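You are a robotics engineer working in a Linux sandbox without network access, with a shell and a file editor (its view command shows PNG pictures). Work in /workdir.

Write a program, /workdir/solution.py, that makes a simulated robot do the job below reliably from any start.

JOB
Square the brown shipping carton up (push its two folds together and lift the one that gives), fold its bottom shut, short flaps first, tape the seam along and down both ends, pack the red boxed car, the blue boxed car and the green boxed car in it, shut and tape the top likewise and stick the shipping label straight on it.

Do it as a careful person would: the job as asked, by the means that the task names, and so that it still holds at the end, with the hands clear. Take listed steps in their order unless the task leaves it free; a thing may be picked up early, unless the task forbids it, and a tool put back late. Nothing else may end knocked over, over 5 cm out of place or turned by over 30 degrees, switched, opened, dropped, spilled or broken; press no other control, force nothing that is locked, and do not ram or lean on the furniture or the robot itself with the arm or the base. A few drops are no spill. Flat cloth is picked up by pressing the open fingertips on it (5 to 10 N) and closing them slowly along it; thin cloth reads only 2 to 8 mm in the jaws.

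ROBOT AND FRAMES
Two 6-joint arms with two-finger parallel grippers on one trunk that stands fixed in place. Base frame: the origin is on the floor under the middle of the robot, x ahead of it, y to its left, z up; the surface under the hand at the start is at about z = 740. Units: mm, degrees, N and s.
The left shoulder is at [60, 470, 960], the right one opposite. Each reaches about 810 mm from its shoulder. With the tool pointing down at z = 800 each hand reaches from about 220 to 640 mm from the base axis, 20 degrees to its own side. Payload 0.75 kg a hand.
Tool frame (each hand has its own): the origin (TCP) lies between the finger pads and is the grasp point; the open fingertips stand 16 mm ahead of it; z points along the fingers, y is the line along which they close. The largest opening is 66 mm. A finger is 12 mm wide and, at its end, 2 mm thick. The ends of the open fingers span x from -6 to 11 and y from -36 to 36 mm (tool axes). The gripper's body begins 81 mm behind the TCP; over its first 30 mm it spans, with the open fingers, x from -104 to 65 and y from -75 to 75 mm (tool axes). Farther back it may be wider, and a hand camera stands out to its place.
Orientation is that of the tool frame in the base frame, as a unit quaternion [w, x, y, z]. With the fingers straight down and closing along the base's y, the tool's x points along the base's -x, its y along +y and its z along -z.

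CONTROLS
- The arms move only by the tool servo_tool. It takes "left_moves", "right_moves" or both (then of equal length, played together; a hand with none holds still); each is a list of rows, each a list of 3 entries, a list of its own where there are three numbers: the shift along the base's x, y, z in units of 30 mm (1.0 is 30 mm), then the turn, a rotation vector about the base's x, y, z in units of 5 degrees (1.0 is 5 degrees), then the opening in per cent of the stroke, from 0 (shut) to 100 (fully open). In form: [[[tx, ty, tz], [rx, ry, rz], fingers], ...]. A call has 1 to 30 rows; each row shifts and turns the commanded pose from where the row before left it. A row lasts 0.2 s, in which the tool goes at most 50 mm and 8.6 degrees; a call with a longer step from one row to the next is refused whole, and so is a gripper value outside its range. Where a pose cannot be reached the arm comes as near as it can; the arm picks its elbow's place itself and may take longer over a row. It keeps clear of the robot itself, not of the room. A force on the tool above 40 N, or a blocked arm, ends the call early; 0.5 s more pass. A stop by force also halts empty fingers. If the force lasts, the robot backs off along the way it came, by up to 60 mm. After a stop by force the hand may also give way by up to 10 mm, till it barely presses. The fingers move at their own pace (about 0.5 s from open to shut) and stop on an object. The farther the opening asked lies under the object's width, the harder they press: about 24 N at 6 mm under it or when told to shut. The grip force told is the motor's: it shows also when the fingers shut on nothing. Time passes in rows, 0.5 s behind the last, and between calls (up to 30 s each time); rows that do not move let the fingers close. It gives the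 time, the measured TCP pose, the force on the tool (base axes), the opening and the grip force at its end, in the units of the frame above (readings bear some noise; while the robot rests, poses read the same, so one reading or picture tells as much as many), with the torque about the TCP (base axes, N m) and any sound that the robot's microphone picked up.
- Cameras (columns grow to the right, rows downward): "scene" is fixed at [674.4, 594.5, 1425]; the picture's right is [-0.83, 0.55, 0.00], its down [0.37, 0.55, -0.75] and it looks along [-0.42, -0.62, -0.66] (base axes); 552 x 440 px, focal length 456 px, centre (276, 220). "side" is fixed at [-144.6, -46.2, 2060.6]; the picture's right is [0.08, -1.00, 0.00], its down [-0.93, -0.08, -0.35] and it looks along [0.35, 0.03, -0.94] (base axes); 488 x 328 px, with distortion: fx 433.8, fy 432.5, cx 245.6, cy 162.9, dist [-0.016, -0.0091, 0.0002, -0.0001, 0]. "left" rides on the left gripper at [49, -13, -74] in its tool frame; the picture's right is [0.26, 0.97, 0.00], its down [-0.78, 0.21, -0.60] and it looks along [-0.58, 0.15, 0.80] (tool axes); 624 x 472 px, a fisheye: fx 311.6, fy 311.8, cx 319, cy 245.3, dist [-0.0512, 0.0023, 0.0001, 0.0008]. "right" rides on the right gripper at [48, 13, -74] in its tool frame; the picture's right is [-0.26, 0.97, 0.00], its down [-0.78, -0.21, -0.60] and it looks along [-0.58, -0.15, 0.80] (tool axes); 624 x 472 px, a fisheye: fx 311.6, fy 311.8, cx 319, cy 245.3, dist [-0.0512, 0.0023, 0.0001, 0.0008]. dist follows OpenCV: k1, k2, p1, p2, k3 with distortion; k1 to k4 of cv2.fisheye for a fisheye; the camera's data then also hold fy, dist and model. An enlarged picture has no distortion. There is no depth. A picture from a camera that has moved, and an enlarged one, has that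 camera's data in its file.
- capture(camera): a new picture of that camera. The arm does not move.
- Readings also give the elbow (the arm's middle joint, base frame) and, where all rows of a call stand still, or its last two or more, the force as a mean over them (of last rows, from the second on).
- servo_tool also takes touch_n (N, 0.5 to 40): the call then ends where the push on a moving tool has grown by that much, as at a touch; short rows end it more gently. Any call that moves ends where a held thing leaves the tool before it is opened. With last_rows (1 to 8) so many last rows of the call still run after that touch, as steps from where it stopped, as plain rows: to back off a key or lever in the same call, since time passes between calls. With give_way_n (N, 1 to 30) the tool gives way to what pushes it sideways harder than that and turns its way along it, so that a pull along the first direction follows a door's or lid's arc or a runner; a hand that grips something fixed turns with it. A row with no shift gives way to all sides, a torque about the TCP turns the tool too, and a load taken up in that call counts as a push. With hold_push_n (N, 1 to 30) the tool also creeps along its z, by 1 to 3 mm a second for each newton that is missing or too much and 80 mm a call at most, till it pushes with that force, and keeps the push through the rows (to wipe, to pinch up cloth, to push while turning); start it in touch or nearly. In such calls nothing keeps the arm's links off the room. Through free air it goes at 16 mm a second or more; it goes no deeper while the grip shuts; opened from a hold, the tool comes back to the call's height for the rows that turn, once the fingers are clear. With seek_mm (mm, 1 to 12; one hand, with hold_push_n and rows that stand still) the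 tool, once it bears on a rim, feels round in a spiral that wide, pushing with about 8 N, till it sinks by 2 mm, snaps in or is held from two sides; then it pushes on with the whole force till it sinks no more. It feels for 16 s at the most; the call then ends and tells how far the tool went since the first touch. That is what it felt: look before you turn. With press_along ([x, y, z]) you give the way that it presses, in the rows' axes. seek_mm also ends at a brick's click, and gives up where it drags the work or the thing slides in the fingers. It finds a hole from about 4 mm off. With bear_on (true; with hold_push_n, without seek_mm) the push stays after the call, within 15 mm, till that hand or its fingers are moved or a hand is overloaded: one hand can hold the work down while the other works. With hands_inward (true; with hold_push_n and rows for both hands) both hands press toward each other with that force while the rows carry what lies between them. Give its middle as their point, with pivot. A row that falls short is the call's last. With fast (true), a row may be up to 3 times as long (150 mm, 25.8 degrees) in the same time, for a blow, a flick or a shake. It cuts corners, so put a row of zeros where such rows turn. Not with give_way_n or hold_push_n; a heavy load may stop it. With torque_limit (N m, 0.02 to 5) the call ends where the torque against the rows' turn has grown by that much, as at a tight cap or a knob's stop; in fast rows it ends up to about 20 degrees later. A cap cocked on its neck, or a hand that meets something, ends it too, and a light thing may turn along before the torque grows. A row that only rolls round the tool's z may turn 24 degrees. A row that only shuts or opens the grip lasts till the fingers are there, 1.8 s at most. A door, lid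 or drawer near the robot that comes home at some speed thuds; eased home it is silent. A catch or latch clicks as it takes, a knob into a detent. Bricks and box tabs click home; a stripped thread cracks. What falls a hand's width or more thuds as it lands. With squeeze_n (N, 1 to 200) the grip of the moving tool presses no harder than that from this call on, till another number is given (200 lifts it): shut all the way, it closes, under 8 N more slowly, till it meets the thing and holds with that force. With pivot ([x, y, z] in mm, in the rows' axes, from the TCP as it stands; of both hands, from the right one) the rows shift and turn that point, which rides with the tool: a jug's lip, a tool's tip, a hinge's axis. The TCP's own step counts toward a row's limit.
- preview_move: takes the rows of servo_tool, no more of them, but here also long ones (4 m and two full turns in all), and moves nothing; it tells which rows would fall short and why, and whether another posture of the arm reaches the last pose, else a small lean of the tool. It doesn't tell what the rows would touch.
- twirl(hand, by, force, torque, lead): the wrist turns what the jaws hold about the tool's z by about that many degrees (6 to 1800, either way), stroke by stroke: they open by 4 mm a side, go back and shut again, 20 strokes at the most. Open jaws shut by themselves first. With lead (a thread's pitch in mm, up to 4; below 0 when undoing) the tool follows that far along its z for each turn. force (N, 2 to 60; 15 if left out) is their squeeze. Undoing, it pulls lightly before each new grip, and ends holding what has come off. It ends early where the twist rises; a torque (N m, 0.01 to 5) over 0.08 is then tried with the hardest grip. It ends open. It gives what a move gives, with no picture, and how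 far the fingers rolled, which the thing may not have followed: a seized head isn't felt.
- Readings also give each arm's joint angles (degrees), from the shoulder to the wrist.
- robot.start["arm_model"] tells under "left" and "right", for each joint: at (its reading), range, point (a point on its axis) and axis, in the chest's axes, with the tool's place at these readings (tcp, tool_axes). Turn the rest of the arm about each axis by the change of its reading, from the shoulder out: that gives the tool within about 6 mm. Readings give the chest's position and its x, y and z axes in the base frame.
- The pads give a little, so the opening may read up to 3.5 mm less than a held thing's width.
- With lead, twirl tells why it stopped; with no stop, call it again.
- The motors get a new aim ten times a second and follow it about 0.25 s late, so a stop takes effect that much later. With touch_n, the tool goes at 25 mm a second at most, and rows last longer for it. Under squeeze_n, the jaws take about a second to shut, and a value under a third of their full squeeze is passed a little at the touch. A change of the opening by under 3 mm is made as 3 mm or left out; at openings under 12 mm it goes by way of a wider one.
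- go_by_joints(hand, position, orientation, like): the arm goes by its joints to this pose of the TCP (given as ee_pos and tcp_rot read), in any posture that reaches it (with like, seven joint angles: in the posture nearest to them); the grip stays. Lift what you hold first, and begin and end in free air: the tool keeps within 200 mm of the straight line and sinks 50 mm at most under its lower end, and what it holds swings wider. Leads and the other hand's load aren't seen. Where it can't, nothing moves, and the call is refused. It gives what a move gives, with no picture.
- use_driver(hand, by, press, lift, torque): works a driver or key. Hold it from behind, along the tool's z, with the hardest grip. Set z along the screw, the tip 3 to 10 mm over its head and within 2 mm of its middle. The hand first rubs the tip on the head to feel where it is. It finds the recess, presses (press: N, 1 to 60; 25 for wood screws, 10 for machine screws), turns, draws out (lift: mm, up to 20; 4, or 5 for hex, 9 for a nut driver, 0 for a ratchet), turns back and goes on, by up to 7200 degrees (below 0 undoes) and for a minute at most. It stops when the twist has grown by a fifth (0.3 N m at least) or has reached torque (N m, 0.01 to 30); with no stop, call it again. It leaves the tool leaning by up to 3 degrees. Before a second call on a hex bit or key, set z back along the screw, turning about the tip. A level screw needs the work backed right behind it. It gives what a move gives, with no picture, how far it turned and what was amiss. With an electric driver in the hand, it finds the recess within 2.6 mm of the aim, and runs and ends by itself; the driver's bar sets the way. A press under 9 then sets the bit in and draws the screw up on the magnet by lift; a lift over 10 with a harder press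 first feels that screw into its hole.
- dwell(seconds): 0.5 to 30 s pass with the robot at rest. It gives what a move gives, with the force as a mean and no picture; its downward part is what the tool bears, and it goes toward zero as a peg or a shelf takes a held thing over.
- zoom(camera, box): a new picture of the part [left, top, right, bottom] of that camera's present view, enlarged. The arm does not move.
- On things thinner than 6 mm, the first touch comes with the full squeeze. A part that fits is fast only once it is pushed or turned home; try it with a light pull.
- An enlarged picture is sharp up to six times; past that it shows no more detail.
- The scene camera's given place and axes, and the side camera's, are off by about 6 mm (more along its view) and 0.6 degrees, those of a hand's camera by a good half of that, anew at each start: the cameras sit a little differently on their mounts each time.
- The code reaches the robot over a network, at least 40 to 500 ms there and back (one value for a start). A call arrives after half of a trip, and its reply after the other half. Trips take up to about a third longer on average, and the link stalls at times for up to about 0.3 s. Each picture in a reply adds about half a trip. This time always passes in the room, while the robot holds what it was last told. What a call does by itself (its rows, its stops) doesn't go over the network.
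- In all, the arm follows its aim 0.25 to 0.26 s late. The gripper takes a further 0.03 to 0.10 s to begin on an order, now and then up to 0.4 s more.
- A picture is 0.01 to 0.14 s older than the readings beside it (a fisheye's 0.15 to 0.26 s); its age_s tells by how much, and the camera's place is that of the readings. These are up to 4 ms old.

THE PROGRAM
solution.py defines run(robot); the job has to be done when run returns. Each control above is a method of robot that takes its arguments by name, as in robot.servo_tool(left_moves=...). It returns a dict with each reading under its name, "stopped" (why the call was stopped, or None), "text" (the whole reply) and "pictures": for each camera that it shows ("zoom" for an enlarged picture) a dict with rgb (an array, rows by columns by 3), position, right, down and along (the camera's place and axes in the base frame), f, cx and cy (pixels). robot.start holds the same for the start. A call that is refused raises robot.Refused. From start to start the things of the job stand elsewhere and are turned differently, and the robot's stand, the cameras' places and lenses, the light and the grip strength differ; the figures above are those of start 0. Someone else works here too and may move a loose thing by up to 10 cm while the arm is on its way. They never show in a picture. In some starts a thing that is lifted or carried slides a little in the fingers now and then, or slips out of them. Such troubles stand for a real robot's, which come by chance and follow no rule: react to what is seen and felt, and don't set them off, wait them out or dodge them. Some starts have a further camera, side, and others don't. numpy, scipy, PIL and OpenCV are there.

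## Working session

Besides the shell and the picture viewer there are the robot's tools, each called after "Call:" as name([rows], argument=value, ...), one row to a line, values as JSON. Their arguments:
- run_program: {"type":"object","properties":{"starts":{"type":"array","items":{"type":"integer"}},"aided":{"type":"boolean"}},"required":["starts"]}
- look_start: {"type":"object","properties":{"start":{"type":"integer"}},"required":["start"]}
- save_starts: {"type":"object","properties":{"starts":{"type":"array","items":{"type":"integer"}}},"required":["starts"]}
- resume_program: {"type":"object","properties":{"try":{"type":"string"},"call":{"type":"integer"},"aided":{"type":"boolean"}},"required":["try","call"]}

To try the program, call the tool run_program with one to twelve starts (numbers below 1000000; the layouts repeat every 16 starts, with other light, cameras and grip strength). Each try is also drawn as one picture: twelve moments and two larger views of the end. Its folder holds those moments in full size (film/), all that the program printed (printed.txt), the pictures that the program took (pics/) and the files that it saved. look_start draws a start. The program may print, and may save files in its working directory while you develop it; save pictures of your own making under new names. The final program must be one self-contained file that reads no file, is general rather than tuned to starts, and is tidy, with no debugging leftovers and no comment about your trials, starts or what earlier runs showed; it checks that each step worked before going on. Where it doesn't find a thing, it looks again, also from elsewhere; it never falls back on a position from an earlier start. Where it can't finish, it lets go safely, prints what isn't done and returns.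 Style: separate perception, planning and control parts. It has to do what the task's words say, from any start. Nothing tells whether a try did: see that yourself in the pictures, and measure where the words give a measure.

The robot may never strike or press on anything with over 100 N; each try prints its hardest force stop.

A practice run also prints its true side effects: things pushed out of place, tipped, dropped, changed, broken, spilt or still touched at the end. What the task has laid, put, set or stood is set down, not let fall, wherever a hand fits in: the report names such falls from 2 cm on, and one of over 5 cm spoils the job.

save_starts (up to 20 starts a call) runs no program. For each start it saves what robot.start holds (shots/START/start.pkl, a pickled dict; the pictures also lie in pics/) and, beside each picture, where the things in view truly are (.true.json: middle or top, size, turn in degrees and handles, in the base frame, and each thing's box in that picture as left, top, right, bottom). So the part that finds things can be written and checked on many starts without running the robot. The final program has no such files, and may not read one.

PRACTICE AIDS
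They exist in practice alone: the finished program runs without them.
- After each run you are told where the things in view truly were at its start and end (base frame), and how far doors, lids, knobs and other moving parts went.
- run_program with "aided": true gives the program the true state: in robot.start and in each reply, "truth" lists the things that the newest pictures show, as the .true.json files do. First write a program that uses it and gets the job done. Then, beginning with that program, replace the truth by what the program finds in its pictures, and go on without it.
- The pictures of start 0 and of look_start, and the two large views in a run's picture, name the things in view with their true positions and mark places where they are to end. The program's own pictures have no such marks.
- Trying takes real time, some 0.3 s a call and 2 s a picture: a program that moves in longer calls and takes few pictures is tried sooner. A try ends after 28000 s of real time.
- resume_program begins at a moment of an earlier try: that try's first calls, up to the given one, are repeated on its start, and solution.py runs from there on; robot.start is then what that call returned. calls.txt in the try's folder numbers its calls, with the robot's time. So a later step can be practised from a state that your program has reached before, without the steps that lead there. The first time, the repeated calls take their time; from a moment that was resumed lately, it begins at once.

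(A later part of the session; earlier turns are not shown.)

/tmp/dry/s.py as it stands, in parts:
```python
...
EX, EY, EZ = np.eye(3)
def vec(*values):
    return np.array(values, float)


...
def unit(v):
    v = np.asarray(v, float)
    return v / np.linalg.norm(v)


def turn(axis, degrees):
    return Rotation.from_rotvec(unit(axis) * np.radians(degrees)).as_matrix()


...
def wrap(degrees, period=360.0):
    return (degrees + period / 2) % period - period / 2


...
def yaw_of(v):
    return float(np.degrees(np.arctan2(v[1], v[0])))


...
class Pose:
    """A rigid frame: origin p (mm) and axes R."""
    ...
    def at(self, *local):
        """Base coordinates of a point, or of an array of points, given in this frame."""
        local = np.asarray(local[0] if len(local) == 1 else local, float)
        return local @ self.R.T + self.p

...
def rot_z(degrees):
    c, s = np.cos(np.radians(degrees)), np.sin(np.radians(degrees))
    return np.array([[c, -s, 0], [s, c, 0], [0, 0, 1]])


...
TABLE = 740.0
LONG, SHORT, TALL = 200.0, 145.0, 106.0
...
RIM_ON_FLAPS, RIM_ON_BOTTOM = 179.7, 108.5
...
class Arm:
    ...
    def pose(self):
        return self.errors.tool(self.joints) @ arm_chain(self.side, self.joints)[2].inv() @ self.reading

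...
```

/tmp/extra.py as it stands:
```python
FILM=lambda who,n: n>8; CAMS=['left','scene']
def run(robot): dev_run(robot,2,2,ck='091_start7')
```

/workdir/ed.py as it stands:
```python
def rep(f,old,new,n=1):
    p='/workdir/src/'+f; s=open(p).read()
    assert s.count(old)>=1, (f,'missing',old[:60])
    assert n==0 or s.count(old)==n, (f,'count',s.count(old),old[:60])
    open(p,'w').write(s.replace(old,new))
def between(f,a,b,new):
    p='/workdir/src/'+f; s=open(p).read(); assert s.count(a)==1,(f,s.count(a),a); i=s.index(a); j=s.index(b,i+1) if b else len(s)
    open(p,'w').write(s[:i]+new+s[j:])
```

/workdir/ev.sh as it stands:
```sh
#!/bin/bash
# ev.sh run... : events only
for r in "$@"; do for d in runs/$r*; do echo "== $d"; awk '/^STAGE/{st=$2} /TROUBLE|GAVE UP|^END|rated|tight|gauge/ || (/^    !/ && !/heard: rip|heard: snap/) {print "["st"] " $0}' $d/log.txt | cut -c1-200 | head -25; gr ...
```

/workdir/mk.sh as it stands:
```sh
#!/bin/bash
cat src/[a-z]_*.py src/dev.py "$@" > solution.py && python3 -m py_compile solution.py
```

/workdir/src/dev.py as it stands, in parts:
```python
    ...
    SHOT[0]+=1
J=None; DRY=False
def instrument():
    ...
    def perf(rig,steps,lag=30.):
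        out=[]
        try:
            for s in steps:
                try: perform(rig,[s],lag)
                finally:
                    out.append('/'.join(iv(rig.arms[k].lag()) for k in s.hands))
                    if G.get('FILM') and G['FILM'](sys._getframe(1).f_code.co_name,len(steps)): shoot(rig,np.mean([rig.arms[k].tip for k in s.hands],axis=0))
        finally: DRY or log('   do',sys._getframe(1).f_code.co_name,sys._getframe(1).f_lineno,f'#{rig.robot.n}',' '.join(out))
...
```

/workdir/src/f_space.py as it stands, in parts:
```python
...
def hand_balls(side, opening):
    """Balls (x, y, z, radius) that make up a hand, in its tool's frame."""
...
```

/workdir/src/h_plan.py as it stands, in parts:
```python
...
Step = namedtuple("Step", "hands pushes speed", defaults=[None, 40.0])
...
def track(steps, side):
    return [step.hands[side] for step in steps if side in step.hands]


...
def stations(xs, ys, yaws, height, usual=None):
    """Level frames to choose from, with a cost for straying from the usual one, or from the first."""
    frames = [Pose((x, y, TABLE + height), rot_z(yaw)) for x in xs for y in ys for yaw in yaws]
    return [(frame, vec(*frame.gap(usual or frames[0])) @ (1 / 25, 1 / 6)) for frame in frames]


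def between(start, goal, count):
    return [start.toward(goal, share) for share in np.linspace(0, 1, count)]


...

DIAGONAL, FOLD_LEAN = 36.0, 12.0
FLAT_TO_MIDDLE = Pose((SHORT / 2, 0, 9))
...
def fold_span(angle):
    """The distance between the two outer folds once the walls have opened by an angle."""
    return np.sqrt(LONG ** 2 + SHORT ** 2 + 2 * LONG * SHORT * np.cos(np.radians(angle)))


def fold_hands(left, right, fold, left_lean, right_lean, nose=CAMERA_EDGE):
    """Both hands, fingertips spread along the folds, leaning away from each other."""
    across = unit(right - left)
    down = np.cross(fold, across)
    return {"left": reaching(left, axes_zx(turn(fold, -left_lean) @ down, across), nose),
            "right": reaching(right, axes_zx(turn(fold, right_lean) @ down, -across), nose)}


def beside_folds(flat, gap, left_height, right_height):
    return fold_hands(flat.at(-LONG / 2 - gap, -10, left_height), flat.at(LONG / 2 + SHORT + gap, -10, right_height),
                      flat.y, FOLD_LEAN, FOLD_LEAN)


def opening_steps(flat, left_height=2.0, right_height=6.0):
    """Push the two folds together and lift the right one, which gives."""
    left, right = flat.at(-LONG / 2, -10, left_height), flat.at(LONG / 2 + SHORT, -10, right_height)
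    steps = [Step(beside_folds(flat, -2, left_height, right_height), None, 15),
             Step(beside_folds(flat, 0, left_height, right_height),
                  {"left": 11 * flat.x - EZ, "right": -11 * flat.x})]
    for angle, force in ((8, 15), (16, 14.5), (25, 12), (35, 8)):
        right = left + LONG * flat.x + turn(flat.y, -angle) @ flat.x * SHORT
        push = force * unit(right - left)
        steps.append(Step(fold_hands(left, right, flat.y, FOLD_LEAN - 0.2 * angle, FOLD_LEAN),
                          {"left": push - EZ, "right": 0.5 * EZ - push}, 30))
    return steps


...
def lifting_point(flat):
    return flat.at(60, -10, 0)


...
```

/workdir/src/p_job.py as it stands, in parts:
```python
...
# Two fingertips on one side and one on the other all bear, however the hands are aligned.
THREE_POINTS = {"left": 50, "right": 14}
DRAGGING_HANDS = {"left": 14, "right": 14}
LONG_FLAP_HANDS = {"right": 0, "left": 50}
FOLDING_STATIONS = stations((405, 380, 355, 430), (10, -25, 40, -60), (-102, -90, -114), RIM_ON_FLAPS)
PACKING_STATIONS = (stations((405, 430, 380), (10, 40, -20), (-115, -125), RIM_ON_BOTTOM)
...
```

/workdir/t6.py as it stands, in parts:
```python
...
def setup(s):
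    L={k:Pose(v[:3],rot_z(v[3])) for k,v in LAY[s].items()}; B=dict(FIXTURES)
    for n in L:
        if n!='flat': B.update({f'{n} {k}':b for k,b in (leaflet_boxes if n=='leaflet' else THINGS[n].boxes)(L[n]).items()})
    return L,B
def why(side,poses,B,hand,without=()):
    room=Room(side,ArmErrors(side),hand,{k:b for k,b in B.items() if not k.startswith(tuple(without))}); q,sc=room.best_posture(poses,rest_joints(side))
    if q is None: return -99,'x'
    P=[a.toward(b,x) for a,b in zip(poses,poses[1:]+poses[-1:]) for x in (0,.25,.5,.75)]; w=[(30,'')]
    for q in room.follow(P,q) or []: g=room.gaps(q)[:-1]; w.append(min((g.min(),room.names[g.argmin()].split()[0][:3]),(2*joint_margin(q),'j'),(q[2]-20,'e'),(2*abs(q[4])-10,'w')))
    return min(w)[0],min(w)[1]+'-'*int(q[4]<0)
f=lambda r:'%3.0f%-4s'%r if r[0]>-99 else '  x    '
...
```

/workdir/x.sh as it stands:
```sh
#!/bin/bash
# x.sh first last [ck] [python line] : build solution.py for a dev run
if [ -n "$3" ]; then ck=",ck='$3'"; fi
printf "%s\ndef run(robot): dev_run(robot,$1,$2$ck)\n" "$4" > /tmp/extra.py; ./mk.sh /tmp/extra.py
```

```bash
cd /workdir; cat > /tmp/e.py <<'E'
from ed import *
H='h_plan.py'
between(H,'def hanging_depth','def squaring_steps','''def lifting_point(flat):
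    return flat.at(60, -10, 0)


# The walls' angle, the squeeze, the hands' height and lean, how far they have tipped the carton, and their share of the way.
STANDING = [(45, 6, 60, 25, 0, 0), (50, 5.5, 110, 45, 0, 0.1), (50, 5.5, 160, 55, 0, 0.3), (50, 5.5, 185, 55, 30, 0.6),
            (50, 5.5, 190, 55, 60, 0.85), (50, 5.5, 165, 55, 90, 1), (50, 5.5, 136, 55, 90, 1), (70, 4.3, 136, 70, 90, 1),
            (90, 3.6, 136, 90, 90, 1), (105, 3.4, 136, 90, 90, 1), (124, 3.2, 136, 90, 90, 1), (135, 3.2, 136, 90, 90, 1),
            (115, 2, 136, 90, 90, 1), (102, 1, 136, 90, 90, 1), (92, 0, 136, 90, 90, 1), (50, 0, 140, 90, 90, 1)]


def standing_steps(flat, station):
    """Lift the opening carton, turn its bottom up, stand it down, and bend it past square so that it stays."""
    first, steps = lifting_point(flat), []
    swing = wrap(yaw_of(station.x) + DIAGONAL - yaw_of(flat.x))
    for angle, force, height, lean, tip, share in STANDING:
        middle = np.append((first + share * (station.p - first))[:2], TABLE + height)
        across = rot_z(share * swing) @ flat.x
        half, fold = across * fold_span(angle) / 2, turn(across, -tip) @ np.cross(EZ, across)
        steps.append(Step(fold_hands(middle - half, middle + half, fold, lean, lean),
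                          {"left": force * across + 0.5 * EZ, "right": 0.5 * EZ - force * across}, 55))
    return steps


''')
E
PYTHONPATH=. python3 /tmp/e.py; cat tl.py | head -12; cat > t12.py <<'E'
from t6 import *
import tl,sys
G=standing_steps.__globals__
def table(lean,a=50,h=0):
    return [(45,6,60,25,0,0),(a,5.5,110,45,0,.1),(a,5.5,160+(lean>60)*25,lean,0,.3),(a,5.5,185,lean,30,.6),(a,5.5,190,lean,60,.85),(a,5.5,165+h,lean,90,1),(a,5.5,136+h,lean,90,1),(70,4.3,136+h,max(lean,70),90,1),(90,3.6,136+h,90,90,1),(135,3,136+h,90,90,1),(60,0,140+h,90,90,1)]
FL={0:(433,84,-86),2:(393,171,-75),3:(361,20,-75),5:(440,-14,-115),8:(386,52,-95),9:(391,80,-75)}
for s in range(16):
    L,B=setup(s); flat=L['flat']
    if s in FL: flat=Pose((*FL[s][:2],740),rot_z(FL[s][2]))
    o=f'{s:2d}'
    for lean,h in ((55,0),(55,15),(70,15),(90,0),(90,15)):
        G['STANDING']=table(lean,h=h); best=(-99,'',None)
        for x in (355,385,415):
          for y in (-30,10,50):
            for yaw in (-102,-126):
                st=standing_steps(flat,Pose((x,y,920),rot_z(yaw)))[2:]
                r=why('right',track(st,'right'),B,hand_balls('right',14),('table','gun'))
                if r[0]<=best[0]: continue
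                r=min(r,why('left',track(st,'left'),B,hand_balls('left',50),('table',)))
                if r[0]>best[0]: best=(*r,(x,y,yaw))
        o+=' | '+f(best[:2])+str(best[2]).replace(' ','')
    print(o,flush=True)
E
time python3 t12.py
```

```text
import sys,glob,os,json
exec(''.join(open(f).read() for f in sorted(glob.glob('/workdir/src/[a-z]_*.py')))+open('/workdir/src/dev.py').read())
def rectify(v, frame, xr, yr, scale=2):
    xs=np.arange(xr[0],xr[1],1/scale); ys=np.arange(yr[1],yr[0],-1/scale)
    X,Y=np.meshgrid(xs,ys); P=frame.at(np.stack([X,Y,0*X],-1))
    px=v.pixels(P).astype(np.float32)
    return cv2.remap(v.rgb,px[...,0],px[...,1],cv2.INTER_CUBIC)
def grid(ims,cols,out='m.png',w=None):
    if w: ims=[cv2.resize(i,(w,int(i.shape[0]*w/i.shape[1])),interpolation=cv2.INTER_AREA) for i in ims]
    H=max(i.shape[0] for i in ims);W=max(i.shape[1] for i in ims); rows=(len(ims)+cols-1)//cols
    M=np.zeros((H*rows,W*cols,3),np.uint8)
    for k,i in enumerate(ims): M[(k//cols)*H:(k//cols)*H+i.shape[0],(k%cols)*W:(k%cols)*W+i.shape[1]]=i
 0 |  14fee (355,50,-126) |  18fee (355,50,-126) |  18fee (355,50,-126) |  -2rob-(385,50,-102) |  -1fee (415,50,-102)
 1 |  30    (355,-30,-126) |  30    (355,-30,-126) |  30    (355,-30,-126) |  30-   (355,-30,-126) |  30-   (355,-30,-126)
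 2 |  30    (355,-30,-126) |  30    (355,-30,-126) |  30    (355,-30,-126) |  30    (355,-30,-126) |  30    (355,-30,-126)
 3 |  17red (355,50,-126) |  30    (355,-30,-126) |  30    (355,-30,-126) |  30    (355,-30,-126) |  30    (355,-30,-126)
 4 |  30    (355,-30,-126) |  30    (355,-30,-126) |  30    (355,-30,-126) |  19rob (415,50,-102) |  22j-  (415,50,-102)
 5 |  16red (355,50,-126) |  30    (355,-30,-126) |  30    (355,-30,-126) |  14red (415,-30,-102) |  29red (415,-30,-102)
 6 |  30    (355,-30,-126) |  30    (355,-30,-126) |  30    (355,-30,-126) |  30    (385,-30,-126) |  30    (385,-30,-126)
 7 |  16blu (355,-30,-126) |  30    (355,-30,-126) |  30    (355,-30,-126) |  16j-  (415,10,-102) |  20rob (415,50,-102)
 8 |  16blu (355,-30,-126) |  30    (355,-30,-126) |  30    (355,-30,-126) |   x    None |   x    None
 9 |  29red (385,-30,-126) |  30    (355,-30,-126) |  30    (355,-30,-126) |  22red-(355,-30,-126) |  30    (355,-30,-126)
10 |  24red (355,-30,-126) |  30    (355,-30,-126) |  30    (355,-30,-126) |   x    None |   x    None
11 |  29red (415,-30,-126) |  30    (355,-30,-126) |  30    (355,-30,-126) |  26red-(415,10,-126) |  30-   (355,-30,-126)
12 |  26fee (355,10,-126) |  30    (355,-30,-126) |  30    (355,-30,-126) |  30-   (355,-30,-126) |  30-   (355,-30,-126)
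13 |  30    (355,-30,-126) |  30    (355,-30,-126) |  30    (355,-30,-126) |  21rob (415,-30,-102) |  30    (415,-30,-102)
14 |  26blu (355,10,-126) |  30    (355,10,-126) |  30    (355,10,-126) |  14j-  (355,50,-102) |  14j-  (355,50,-102)
15 |  30    (355,-30,-126) |  30    (355,-30,-126) |  30    (355,-30,-126) |  27j-  (355,-30,-126) |  27j-  (355,-30,-126)
real	0m49.688s
user	0m49.670s
sys	0m0.173s
```

```bash
cd /workdir; cat > /tmp/e.py <<'E'
from ed import *
H='h_plan.py'; P='p_job.py'
between(H,'def lifting_point','def standing_steps','''def lifting_point(flat):
    return flat.at(60, ON_FOLD, 0)


# The walls' angle, the squeeze, the hands' height and lean, how far they have tipped the carton, and their share of the way.
STANDING = [(45, 6, 60, 25, 0, 0), (50, 5.5, 110, 42, 0, 0.1), (52, 5.5, 160, 52, 0, 0.3), (54, 5.5, 190, 52, 30, 0.6),
            (56, 5.2, 195, 52, 60, 0.85), (58, 5, 175, 52, 90, 1), (62, 4.8, 153, 52, 90, 1), (90, 3.7, 153, 52, 90, 1),
            (110, 3.4, 153, 55, 90, 1), (124, 3.2, 153, 58, 90, 1), (135, 3.2, 153, 58, 90, 1), (115, 2, 153, 55, 90, 1),
            (102, 1, 152, 52, 90, 1), (92, 0, 151, 52, 90, 1), (50, 0, 155, 52, 90, 1)]


''')
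rep(H,'DIAGONAL, FOLD_LEAN = 36.0, 12.0','DIAGONAL, FOLD_LEAN, ON_FOLD = 36.0, 12.0, -25.0')
rep(H,'''fold_hands(flat.at(-LONG / 2 - gap, -10, left_height), flat.at(LONG / 2 + SHORT + gap, -10, right_height),
                      flat.y, FOLD_LEAN, FOLD_LEAN)''','''fold_hands(flat.at(-LONG / 2 - gap, ON_FOLD, left_height),
                      flat.at(LONG / 2 + SHORT + gap, ON_FOLD, right_height), flat.y, FOLD_LEAN, FOLD_LEAN)''')
rep(H,'''flat.at(-LONG / 2, -10, left_height), flat.at(LONG / 2 + SHORT, -10, right_height)''','''flat.at(-LONG / 2, ON_FOLD, left_height), flat.at(LONG / 2 + SHORT, ON_FOLD, right_height)''')
rep(P,'THREE_POINTS = {"left": 50, "right": 14}','THREE_POINTS = {"left": 42, "right": 12}')
rep(P,'(10, -25, 40, -60), (-102, -90, -114), RIM_ON_FLAPS)','(10, -25, 40, -60), (-108, -96, -120), RIM_ON_FLAPS)')
rep(P,'stations((405, 380, 355, 430), (10,','stations((380, 405, 355, 430), (10,')
D='dev.py'
rep(D,'''                    if G.get('FILM')''','''                    if G.get('PROBE') and G['PROBE'](sys._getframe(1).f_code.co_name,len(steps)): out[-1]+=probe(rig)
                    if G.get('FILM')''')
rep(D,'''J=None; DRY=False''','''def probe(rig):
    rig.robot.capture(camera='scene'); T=rig.robot.fresh; c=lambda k:J.gauge.at(vec(*T[k]['centre']))
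    ax=[];off=[]; mid=(rig.left.tip+rig.right.tip)/2; hy=rig.left.pose.y
    for w in ('front','back','left','right'):
        P={k:c(n) for k,n in ((-1,w+' bottom flap'),(0,w+' wall'),(1,w+' top flap')) if n in T}; ks=sorted(P); d=90 if w in('front','back') else 86.2
        if len(ks)>1: a=unit(P[ks[-1]]-P[ks[0]]); ax.append(a); off.append((mid-P[ks[0]])@a+ks[0]*d)
    if not ax: return '[?]'
    a=unit(np.mean(ax,0)); lw=next((T[k]['now'] if k!='back wall' else 180-T[k]['now'] for k in('left wall','right wall','back wall') if k in T),-1)
    return '[a%.0f y%.0f tip%.0f tw%.0f]'%(lw,np.mean(off),np.degrees(np.arcsin(-a[2])),np.degrees(np.arccos(min(1,abs(a@hy)))))
J=None; DRY=False''')
E
PYTHONPATH=. python3 /tmp/e.py; ./x.sh 0 2 "" "PROBE=lambda who,n: who=='open_flat_carton' and n>8"
```

```text
(no output)
```

Call:
run_program(starts=[7,3,5,12], aided=true)

```text
start 7: the program ran to its end; ended at 239 s after 117 calls; force stops 0; side effects: none; picture: runs/093_start7/film.png
truly, at the start (base frame, mm): brown shipping carton middle [497.0, 52.0, 742.0], turned -98.0 degrees; red boxed car middle [245.0, 134.0, 761.0], turned -101.0 degrees; brown shipping carton inside top [451.0, 59.0, 816.0], turned -98.0 degrees; blue boxed car middle [378.0, 247.0, 761.0], turned -83.0 degrees; green boxed car middle [567.0, 296.0, 761.0], turned 70.0 degrees; shipping label middle [592.0, -358.0, 815.0], turned -96.0 degrees; brown shipping carton back bottom flap middle [387.0, -78.0, 751.0], turned to 0.0 degrees (shut 90.0, open 0.0); brown shipping carton left bottom flap middle [416.0, 92.0, 748.0], turned to 0.0 degrees (shut 90.0, open 0.0); brown shipping carton back wall middle [476.0, -91.0, 751.0], turned to 178.0 degrees (shut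 90.0, open 0.0); brown shipping carton front bottom flap middle [408.0, 65.0, 742.0], turned to 0.0 degrees (shut 90.0, open 0.0); brown shipping carton left wall middle [501.0, 80.0, 748.0], turned to 2.0 degrees (shut 90.0, open 0.0); brown shipping carton back top flap middle [566.0, -104.0, 751.0], turned to 0.0 degrees (shut 90.0, open 0.0); brown shipping carton left top flap middle [587.0, 67.0, 748.0], turned to 0.0 degrees (shut 90.0, open 0.0); brown shipping carton front top flap middle [587.0, 39.0, 742.0], turned to 0.0 degrees (shut 90.0, open 0.0); red tape gun middle [315.0, -392.0, 769.0], turned -68.0 degrees; carton leaflet middle [736.0, -24.0, 873.0], turned -88.0 degrees
truly, at the end (base frame, mm): brown shipping carton middle [322.0, 190.0, 809.0], turned -94.0 degrees; red boxed car middle [245.0, 134.0, 761.0], turned -101.0 degrees; brown shipping carton inside top [295.0, 159.0, 886.0], turned -94.0 degrees; blue boxed car middle [378.0, 247.0, 761.0], turned -82.0 degrees; green boxed car middle [567.0, 296.0, 761.0], turned 70.0 degrees; shipping label middle [592.0, -358.0, 815.0], turned -96.0 degrees; red tape gun middle [315.0, -392.0, 769.0], turned -68.0 degrees; brown shipping carton left bottom flap middle [252.0, 207.0, 885.0], turned to -0.9 degrees (shut 90.0, open 0.0); brown shipping carton left wall middle [335.0, 210.0, 863.0], turned to 33.3 degrees (shut 90.0, open 0.0); brown shipping carton left top flap middle [419.0, 214.0, 841.0], turned to 0.0 degrees (shut 90.0, open 0.0); brown shipping carton front bottom flap middle [235.0, 186.0, 831.0], turned to -0.6 degrees (shut 90.0, open 0.0); guide pillar middle [305.0, -645.0, 775.0], turned -90.0 degrees; brown shipping carton front top flap middle [410.0, 193.0,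 787.0], turned to 1.1 degrees (shut 90.0, open 0.0); cavity insert middle [385.0, -650.0, 753.0], turned 86.0 degrees; guide pillar middle [305.0, -705.0, 775.0], turned -90.0 degrees; cavity insert middle [460.0, -650.0, 753.0], turned -87.0 degrees
truly, parts that move: brown shipping carton back bottom flap turns from 90 (shut) to 0 (open) degrees: 0 at the start, 0 to 1.8 on the way, 1.3 at the end; brown shipping carton left bottom flap turns from 90 (shut) to 0 (open) degrees: 0 at the start, -0.9 to 0 on the way, -0.9 at the end; brown shipping carton back wall turns from 90 (shut) to 0 (open) degrees: 178 at the start, 89.5 to 178 on the way, 146.7 at the end; brown shipping carton front bottom flap turns from 90 (shut) to 0 (open) degrees: 0 at the start, -0.6 to 0.2 on the way, -0.6 at the end; brown shipping carton left wall turns from 90 (shut) to 0 (open) degrees: 2 at the start, 2 to 90.5 on the way, 33.3 at the end; brown shipping carton back top flap turns from 90 (shut) to 0 (open) degrees: 0 at the start, -11 to 0 on the way, -1 at the end; brown shipping carton left top flap turns from 90 (shut) to 0 (open) degrees: 0 at the start, 0 to 0 on the way, 0 at the end; brown shipping carton front top flap turns from 90 (shut) to 0 (open) degrees: 0 at the start, -0.3 to 2.8 on the way, 1.1 at the end

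start 3: the program ran to its end; ended at 586 s after 236 calls; force stops 0; side effects: none; picture: runs/093_start3/film.png
truly, at the start (base frame, mm): red boxed car middle [436.0, 219.0, 761.0], turned -98.0 degrees; brown shipping carton inside top [392.0, 34.0, 816.0], turned -105.0 degrees; blue boxed car middle [334.0, 365.0, 761.0], turned 173.0 degrees; green boxed car middle [546.0, 235.0, 761.0], turned -79.0 degrees; shipping label middle [598.0, -407.0, 815.0], turned -60.0 degrees; brown shipping carton back bottom flap middle [313.0, -95.0, 751.0], turned to 0.0 degrees (shut 90.0, open 0.0); brown shipping carton right bottom flap middle [309.0, -122.0, 744.0], turned to -0.0 degrees (shut 90.0, open 0.0); brown shipping carton back wall middle [399.0, -119.0, 751.0], turned to 178.0 degrees (shut 90.0, open 0.0); brown shipping carton right wall middle [392.0, -145.0, 744.0], turned to 2.0 degrees (shut 90.0, open 0.0); brown shipping carton back top flap middle [486.0, -143.0, 751.0], turned to 0.0 degrees (shut 90.0, open 0.0); brown shipping carton right top flap middle [475.0, -168.0, 744.0], turned to -0.0 degrees (shut 90.0, open 0.0); brown shipping carton left bottom flap middle [362.0, 71.0, 748.0], turned to 0.0 degrees (shut 90.0, open 0.0); brown shipping carton front bottom flap middle [351.0, 45.0, 742.0], turned to 0.0 degrees (shut 90.0, open 0.0); brown shipping carton left wall middle [445.0, 48.0, 748.0], turned to 2.0 degrees (shut 90.0, open 0.0); brown shipping carton front top flap middle [525.0, -3.0, 742.0], turned to 0.0 degrees (shut 90.0, open 0.0); brown shipping carton left top flap middle [528.0, 25.0, 748.0], turned to 0.0 degrees (shut 90.0, open 0.0)
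truly, at the end (base frame, mm): brown shipping carton middle [467.0, 111.0, 784.0], turned -65.0 degrees; red boxed car middle [436.0, 224.0, 761.0], turned -98.0 degrees; brown shipping carton inside top [509.0, 140.0, 712.0], turned -65.0 degrees; blue boxed car middle [334.0, 365.0, 761.0], turned 173.0 degrees; green boxed car middle [546.0, 235.0, 761.0], turned -79.0 degrees; shipping label middle [598.0, -407.0, 815.0], turned -60.0 degrees; red tape gun middle [397.0, -394.0, 769.0], turned -74.0 degrees; guide pillar middle [355.0, -645.0, 775.0], turned -90.0 degrees; guide pillar middle [355.0, -705.0, 775.0], turned -90.0 degrees; cavity insert middle [435.0, -650.0, 753.0], turned 86.0 degrees; brown shipping carton left wall middle [456.0, 136.0, 781.0], turned to 2.0 degrees (shut 90.0, open 0.0); label feeder middle [620.0, -394.0, 777.0], turned -60.0 degrees; cavity insert middle [510.0, -650.0, 753.0], turned -87.0 degrees; brown shipping carton left top flap middle [377.0, 100.0, 777.0], turned to -0.1 degrees (shut 90.0, open 0.0); brown shipping carton left bottom flap middle [534.0, 172.0, 785.0], turned to 1.5 degrees (shut 90.0, open 0.0); cavity insert middle [435.0, -725.0, 753.0], turned -90.0 degrees
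truly, parts that move: brown shipping carton back bottom flap turns from 90 (shut) to 0 (open) degrees: 0 at the start, 0 to 0.5 on the way, 0.4 at the end; brown shipping carton right bottom flap turns from 90 (shut) to 0 (open) degrees: -0 at the start, -0.3 to -0 on the way, -0.3 at the end; brown shipping carton back wall turns from 90 (shut) to 0 (open) degrees: 178 at the start, 177.7 to 178 on the way, 178 at the end; brown shipping carton right wall turns from 90 (shut) to 0 (open) degrees: 2 at the start, 2 to 2.3 on the way, 2 at the end; brown shipping carton back top flap turns from 90 (shut) to 0 (open) degrees: 0 at the start, 0 to 1 on the way, 1 at the end; brown shipping carton right top flap turns from 90 (shut) to 0 (open) degrees: -0 at the start, -0.6 to -0 on the way, -0.6 at the end; brown shipping carton left bottom flap turns from 90 (shut) to 0 (open) degrees: 0 at the start, -0.6 to 1.5 on the way, 1.5 at the end; brown shipping carton front bottom flap turns from 90 (shut) to 0 (open) degrees: 0 at the start, -1.2 to 0.1 on the way, -1.1 at the end

start 5: the program ran to its end; ended at 303 s after 172 calls; force stops 0; side effects: none; picture: runs/093_start5/film.png
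truly, at the start (base frame, mm): brown shipping carton middle [408.0, -8.0, 742.0], turned -106.0 degrees; red boxed car middle [303.0, 210.0, 761.0], turned 111.0 degrees; brown shipping carton inside top [363.0, 5.0, 816.0], turned -106.0 degrees; blue boxed car middle [410.0, 213.0, 761.0], turned -78.0 degrees; green boxed car middle [550.0, 184.0, 761.0], turned -19.0 degrees; shipping label middle [558.0, -328.0, 815.0], turned -95.0 degrees; brown shipping carton back bottom flap middle [281.0, -122.0, 751.0], turned to 0.0 degrees (shut 90.0, open 0.0); brown shipping carton back wall middle [368.0, -147.0, 751.0], turned to 178.0 degrees (shut 90.0, open 0.0); brown shipping carton back top flap middle [454.0, -173.0, 751.0], turned to 0.0 degrees (shut 90.0, open 0.0); brown shipping carton front bottom flap middle [322.0, 17.0, 742.0], turned to 0.0 degrees (shut 90.0, open 0.0); brown shipping carton left bottom flap middle [333.0, 42.0, 748.0], turned to 0.0 degrees (shut 90.0, open 0.0); brown shipping carton left wall middle [416.0, 18.0, 748.0], turned to 2.0 degrees (shut 90.0, open 0.0); brown shipping carton front top flap middle [495.0, -33.0, 742.0], turned to 0.0 degrees (shut 90.0, open 0.0); brown shipping carton left top flap middle [499.0, -6.0, 748.0], turned to 0.0 degrees (shut 90.0, open 0.0); label feeder middle [584.0, -330.0, 777.0], turned -95.0 degrees; red tape gun middle [393.0, -443.0, 769.0], turned -80.0 degrees
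truly, at the end (base frame, mm): brown shipping carton middle [282.0, 33.0, 866.0], turned -108.0 degrees; red boxed car middle [303.0, 214.0, 761.0], turned 112.0 degrees; brown shipping carton inside top [353.0, 10.0, 914.0], turned -108.0 degrees; blue boxed car middle [410.0, 213.0, 761.0], turned -78.0 degrees; green boxed car middle [550.0, 184.0, 761.0], turned -19.0 degrees; shipping label middle [558.0, -328.0, 815.0], turned -95.0 degrees; brown shipping carton left bottom flap middle [385.0, 107.0, 953.0], turned to -0.0 degrees (shut 90.0, open 0.0); brown shipping carton back bottom flap middle [423.0, -14.0, 957.0], turned to 0.0 degrees (shut 90.0, open 0.0); brown shipping carton right bottom flap middle [320.0, -87.0, 953.0], turned to 0.1 degrees (shut 90.0, open 0.0); brown shipping carton left wall middle [385.0, 107.0, 866.0], turned to 89.9 degrees (shut 90.0, open 0.0); brown shipping carton front bottom flap middle [282.0, 33.0, 957.0], turned to 0.1 degrees (shut 90.0, open 0.0); brown shipping carton back wall middle [423.0, -14.0, 866.0], turned to 90.1 degrees (shut 90.0, open 0.0); brown shipping carton right wall middle [321.0, -87.0, 866.0], turned to 89.9 degrees (shut 90.0, open 0.0); brown shipping carton left top flap middle [385.0, 107.0, 780.0], turned to -1.4 degrees (shut 90.0, open 0.0); brown shipping carton back top flap middle [423.0, -14.0, 776.0], turned to 0.0 degrees (shut 90.0, open 0.0); brown shipping carton right top flap middle [320.0, -86.0, 780.0], turned to 0.3 degrees (shut 90.0, open 0.0)
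truly, parts that move: brown shipping carton back bottom flap turns from 90 (shut) to 0 (open) degrees: 0 at the start, 0 to 0 on the way, 0 at the end; brown shipping carton back wall turns from 90 (shut) to 0 (open) degrees: 178 at the start, 45 to 178 on the way, 90.1 at the end; brown shipping carton back top flap turns from 90 (shut) to 0 (open) degrees: 0 at the start, 0 to 0 on the way, 0 at the end; brown shipping carton front bottom flap turns from 90 (shut) to 0 (open) degrees: 0 at the start, 0 to 0.1 on the way, 0.1 at the end; brown shipping carton left bottom flap turns from 90 (shut) to 0 (open) degrees: 0 at the start, 0 to 0 on the way, -0 at the end; brown shipping carton left wall turns from 90 (shut) to 0 (open) degrees: 2 at the start, 2 to 135 on the way, 89.9 at the end; brown shipping carton front top flap turns from 90 (shut) to 0 (open) degrees: 0 at the start, 0 to 6.9 on the way, 1.3 at the end; brown shipping carton left top flap turns from 90 (shut) to 0 (open) degrees: 0 at the start, -1.4 to 0 on the way, -1.4 at the end

start 12: the program ran to its end; ended at 234 s after 120 calls; force stops 0; side effects: none; picture: runs/093_start12/film.png
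truly, at the start (base frame, mm): brown shipping carton middle [374.0, -5.0, 742.0], turned -97.0 degrees; red boxed car middle [241.0, 247.0, 761.0], turned -84.0 degrees; brown shipping carton inside top [327.0, 0.0, 816.0], turned -97.0 degrees; blue boxed car middle [469.0, 177.0, 761.0], turned 89.0 degrees; green boxed car middle [442.0, 316.0, 761.0], turned 145.0 degrees; shipping label middle [527.0, -355.0, 815.0], turned -97.0 degrees; brown shipping carton back wall middle [357.0, -149.0, 751.0], turned to 178.0 degrees (shut 90.0, open 0.0); brown shipping carton back bottom flap middle [268.0, -139.0, 751.0], turned to 0.0 degrees (shut 90.0, open 0.0); brown shipping carton left wall middle [377.0, 22.0, 748.0], turned to 2.0 degrees (shut 90.0, open 0.0); brown shipping carton front bottom flap middle [284.0, 5.0, 742.0], turned to 0.0 degrees (shut 90.0, open 0.0); brown shipping carton back top flap middle [447.0, -159.0, 751.0], turned to 0.0 degrees (shut 90.0, open 0.0); brown shipping carton left bottom flap middle [292.0, 32.0, 748.0], turned to 0.0 degrees (shut 90.0, open 0.0); brown shipping carton front top flap middle [463.0, -15.0, 742.0], turned to 0.0 degrees (shut 90.0, open 0.0); brown shipping carton left top flap middle [463.0, 12.0, 748.0], turned to 0.0 degrees (shut 90.0, open 0.0); carton leaflet middle [668.0, 9.0, 873.0], turned -92.0 degrees; red tape gun middle [308.0, -381.0, 769.0], turned -66.0 degrees
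truly, at the end (base frame, mm): brown shipping carton middle [322.0, 45.0, 866.0], turned -90.0 degrees; red boxed car middle [241.0, 247.0, 761.0], turned -84.0 degrees; brown shipping carton inside top [396.0, 46.0, 914.0], turned -90.0 degrees; blue boxed car middle [469.0, 177.0, 761.0], turned 89.0 degrees; green boxed car middle [442.0, 316.0, 761.0], turned 145.0 degrees; shipping label middle [527.0, -355.0, 815.0], turned -97.0 degrees; red tape gun middle [308.0, -381.0, 769.0], turned -66.0 degrees; brown shipping carton right bottom flap middle [370.0, -111.0, 953.0], turned to 0.2 degrees (shut 90.0, open 0.0); guide pillar middle [305.0, -645.0, 775.0], turned -90.0 degrees; brown shipping carton left bottom flap middle [372.0, 91.0, 953.0], turned to 0.0 degrees (shut 90.0, open 0.0); brown shipping carton right wall middle [370.0, -111.0, 866.0], turned to 40.2 degrees (shut 90.0, open 0.0); label feeder middle [553.0, -358.0, 777.0], turned -97.0 degrees; cavity insert middle [385.0, -650.0, 753.0], turned 86.0 degrees; brown shipping carton left wall middle [372.0, 91.0, 866.0], turned to 40.2 degrees (shut 90.0, open 0.0); guide pillar middle [305.0, -705.0, 775.0], turned -90.0 degrees; brown shipping carton back bottom flap middle [420.0, -65.0, 957.0], turned to 0.0 degrees (shut 90.0, open 0.0)
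truly, parts that move: brown shipping carton back wall turns from 90 (shut) to 0 (open) degrees: 178 at the start, 111.8 to 178 on the way, 139.8 at the end; brown shipping carton back bottom flap turns from 90 (shut) to 0 (open) degrees: 0 at the start, 0 to 0 on the way, 0 at the end; brown shipping carton left wall turns from 90 (shut) to 0 (open) degrees: 2 at the start, 2 to 68.1 on the way, 40.2 at the end; brown shipping carton front bottom flap turns from 90 (shut) to 0 (open) degrees: 0 at the start, 0 to 0 on the way, 0 at the end; brown shipping carton back top flap turns from 90 (shut) to 0 (open) degrees: 0 at the start, -0.2 to 1 on the way, 1 at the end; brown shipping carton left bottom flap turns from 90 (shut) to 0 (open) degrees: 0 at the start, 0 to 0 on the way, 0 at the end; brown shipping carton front top flap turns from 90 (shut) to 0 (open) degrees: 0 at the start, 0 to 2.3 on the way, 1.3 at the end; brown shipping carton left top flap turns from 90 (shut) to 0 (open) degrees: 0 at the start, 0 to 0 on the way, 0 at the end
```

```bash
cd /workdir; ./ev.sh 093; for d in runs/093*; do grep "do open_flat.*\[\|  carton \|chose best_st" $d/log.txt | cut -c1-900 | head -4; done
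```

```text
== runs/093_start12
[0]   gauge (-1,-2,-2) -0.4
[1]   rated make_room (290,-393,740)-66 71 15 84 -8
[2]   TROUBLE 105 a hand strayed from its way @ run:2792 square_up:2151 open_flat_carton:2223 perf:2717 perform:1599
[2]   TROUBLE 120 it does not stand square @ _run_module_as_main:203 _run_code:88 <module>:74 run:2792 square_up:2159
[2] GAVE UP Trouble('it does not stand square')
== runs/093_start3
[0]   gauge (6,-2,-2) -0.8
[2]   TROUBLE 122 a hand strayed from its way @ run:2792 square_up:2151 open_flat_carton:2223 perf:2717 perform:1599
[2]   rated place_flat_carton (440,-20,749)-75 -8 -5 29 1 -3
[2]   rated best_drag [[105. -40.   0.] 10] -3 11
[2]   tight place_flat_carton left -3 -5 red car box step3.8 (35,47,75,8,55,121)
[2]   rated place_flat_carton (440,10,749)-75 -8 -2 29 4 -5
[2]   rated best_drag [[105. -40.   0.] 10] -5 7
[2]   tight place_flat_carton left -5 -8 red car box step4.5 (36,46,77,8,55,117)
[2]   rated place_flat_carton (440,10,749)-75 -8 -2 29 4 -5
[2]   rated best_drag [[105. -40.   0.] 10] -5 7
[2]   tight place_flat_carton left -5 -9 red car box step4.5 (35,46,77,9,55,117)
[2]   rated best_standing (380,10,920)-108 10 -29 -inf
[2]   rated best_standing (405,10,920)-108 8 -29 -inf
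[2]   TROUBLE 176 there is no room for it @ _run_code:88 <module>:74 run:2792 square_up:2151 open_flat_carton:2208
[2]   rated place_flat_carton (440,-20,749)-75 -8 -5 29 1 -4
[2]   rated best_drag [[105. -40.   0.] 10] -4 12
[2]   tight place_flat_carton left -4 -5 red car box step3.8 (35,47,75,8,55,120)
[2]   rated place_flat_carton (440,-20,749)-75 -8 -5 29 1 -3
[2]   rated best_drag [[105. -40.   0.] 10] -3 12
[2]   tight place_flat_carton left -3 -2 red car box step3.8 (35,48,74,8,56,119)
[2]   rated place_flat_carton (440,-20,749)-75 -8 -5 29 1 -3
[2]   rated best_drag [[105. -40.   0.] 10] -3 13
[2]   tight place_flat_carton left -3 -3 red car box step3.8 (35,48,75,8,55,120)
[2]   rated best_standing (380,10,920)-108 12 -29 -inf
[2]   rated best_standing (405,10,920)-108 10 -29 -inf
== runs/093_start5
[0]   gauge (5,0,-2) -0.2
[2] END call 172 clock 302.5 cpu 47
== runs/093_start7
[0]   gauge (3,6,-2) 0.0
[2]   TROUBLE 102 a hand strayed from its way @ run:2792 square_up:2151 open_flat_carton:2223 perf:2717 perform:1599
[2]   TROUBLE 117 it does not stand square @ _run_module_as_main:203 _run_code:88 <module>:74 run:2792 square_up:2159
[2] GAVE UP Trouble('it does not stand square')
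  chose best_standing (355,-25,920)-108 12
   do open_flat_carton 2223 #106 (-4,-2,0)/(-3,2,1)[a38 y-27 tip-0 tw0] (1,4,1)/(1,-3,-1)[a53 y-25 tip0 tw1] (2,5,-1)/(1,-3,-1)[a56 y-24 tip1 tw1] (1,3,-2)/(1,-5,-2)[a58 y-25 tip31 tw1] (0,2,-1)/(2,-5,-3)[a62 y-43 tip63 tw8] (-2,1,-2)/(1,-7,-8)[a64 y-42 tip81 tw9] (-5,-1,-4)/(-3,-8,-29)[a68 y-34 tip83 tw7]
  chose best_standing (355,10,920)-108 8
   do open_flat_carton 2223 #123 (-10,-14,6)/(-6,11,3)[a2 y-24 tip0 tw1] (-12,-16,4)/(-10,14,5)[a2 y-24 tip-1 tw1] (-12,-13,2)/(-13,18,4)[a2 y-24 tip-1 tw1] (-6,-10,4)/(-16,21,3)[a2 y-31 tip29 tw1] (-4,-7,3)/(-19,23,1)[a2 y-37 tip62 tw4] (0,-4,1)/(-20,24,0)[a2 y-39 tip87 tw3]
  chose best_standing None -inf
  chose best_standing None -inf
  chose best_standing (355,10,920)-108 8
   do open_flat_carton 2223 #167 (-4,-3,-2)/(-2,1,2)[a39 y-23 tip-0 tw0] (3,3,0)/(-1,-4,-1)[a54 y-22 tip0 tw0] (4,4,-1)/(3,-4,3)[a56 y-23 tip1 tw0] (0,5,-1)/(2,-5,0)[a60 y-24 tip30 tw0] (-1,2,-2)/(2,-4,-1)[a61 y-34 tip66 tw8] (-1,2,-2)/(2,-4,1)[a64 y-23 tip67 tw23] (-3,1,-5)/(0,-2,-2)[a66 y-6 tip69 tw21] (-1,2,-1)/(1,-2,0)[a94 y-7 tip84 tw6] (0,1,0)/(2,-3,0)[a114 y-7 tip84 tw6] (-1,-1,1)/(2,-1,0)[a127 y-7 tip83 tw7] (0,-3,1)/(-3,3,-1)[a135 y-7 tip83 tw7] (0,0,0)/(1,-2,1)[a117 y-11 tip85 tw5] (0,0,-1)/(1,0,0)[a102 y-26 tip90 tw0] (-1,-1,-1)/(-1,0,0)[a92 y-25 tip90 tw1] (0,0,-2)/(-2,0,-1)[a90 y-29 tip90 tw1]
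  carton 0169l,0171r (355,10,920)-108 d (0,0,0) (0,0,0,1) skew1 a0.88 | ftf=1.3 ltf=-1.4 lw=89.9 err(-3,0) 0
  chose best_standing (355,10,920)-108 7
   do open_flat_carton 2223 #103 (-2,-2,1)/(-5,4,-2)[a40 y-21 tip-0 tw0] (2,7,-1)/(2,-4,-1)[a58 y-20 tip1 tw1] (1,6,-1)/(3,-5,-1)[a60 y-21 tip0 tw0] (1,5,-3)/(5,-5,-2)[a62 y-25 tip30 tw1] (0,4,-2)/(3,-4,-3)[a64 y-40 tip61 tw8] (-2,2,-2)/(2,-4,-7)[a65 y-40 tip80 tw10] (-5,1,-6)/(-1,-6,-28)[a69 y-33 tip82 tw9] (0,1,0)/(-9,3,-30)[a89 y-38 tip87 tw3]
```

```bash
cd /workdir && ls && wc -l src/*.py && cat x.sh && ls runs | tail -20
```

```text
H.pkl
__pycache__
cal1.py
cal2.py
cal3.py
col.py
dr.sh
dry.py
ed.py
ev.sh
exp
fr.py
fr2.py
fr3.py
lay.py
layouts.pkl
m.png
m2.png
mk.sh
mont.py
old
pics
runs
shots
show.sh
sl.sh
solution.py
src
start0
t1.py
t10.py
t11.py
t12.py
t2.py
t3.py
t4.py
t5.py
t6.py
t7.py
t8.py
t9.py
tl.py
v1.py
v2.py
x.sh
   247 src/a_geom.py
    80 src/b_cam.py
   208 src/c_perc.py
   223 src/d_shape.py
   170 src/dev.py
   158 src/f_space.py
    61 src/g_post.py
   441 src/h_plan.py
   322 src/k_ctrl.py
   227 src/m_look.py
   653 src/p_job.py
  2790 total
#!/bin/bash
# x.sh first last [ck] [python line] : build solution.py for a dev run
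if [ -n "$3" ]; then ck=",ck='$3'"; fi
printf "%s\ndef run(robot): dev_run(robot,$1,$2$ck)\n" "$4" > /tmp/extra.py; ./mk.sh /tmp/extra.py
082_start1
083_start1
084_start1
085_start1
086_start0
086_start2
086_start7
087_start7
088_start7
089_start7
090_start0
091_start0
091_start10
091_start2
091_start7
092_start7
093_start12
093_start3
093_start5
093_start7
```

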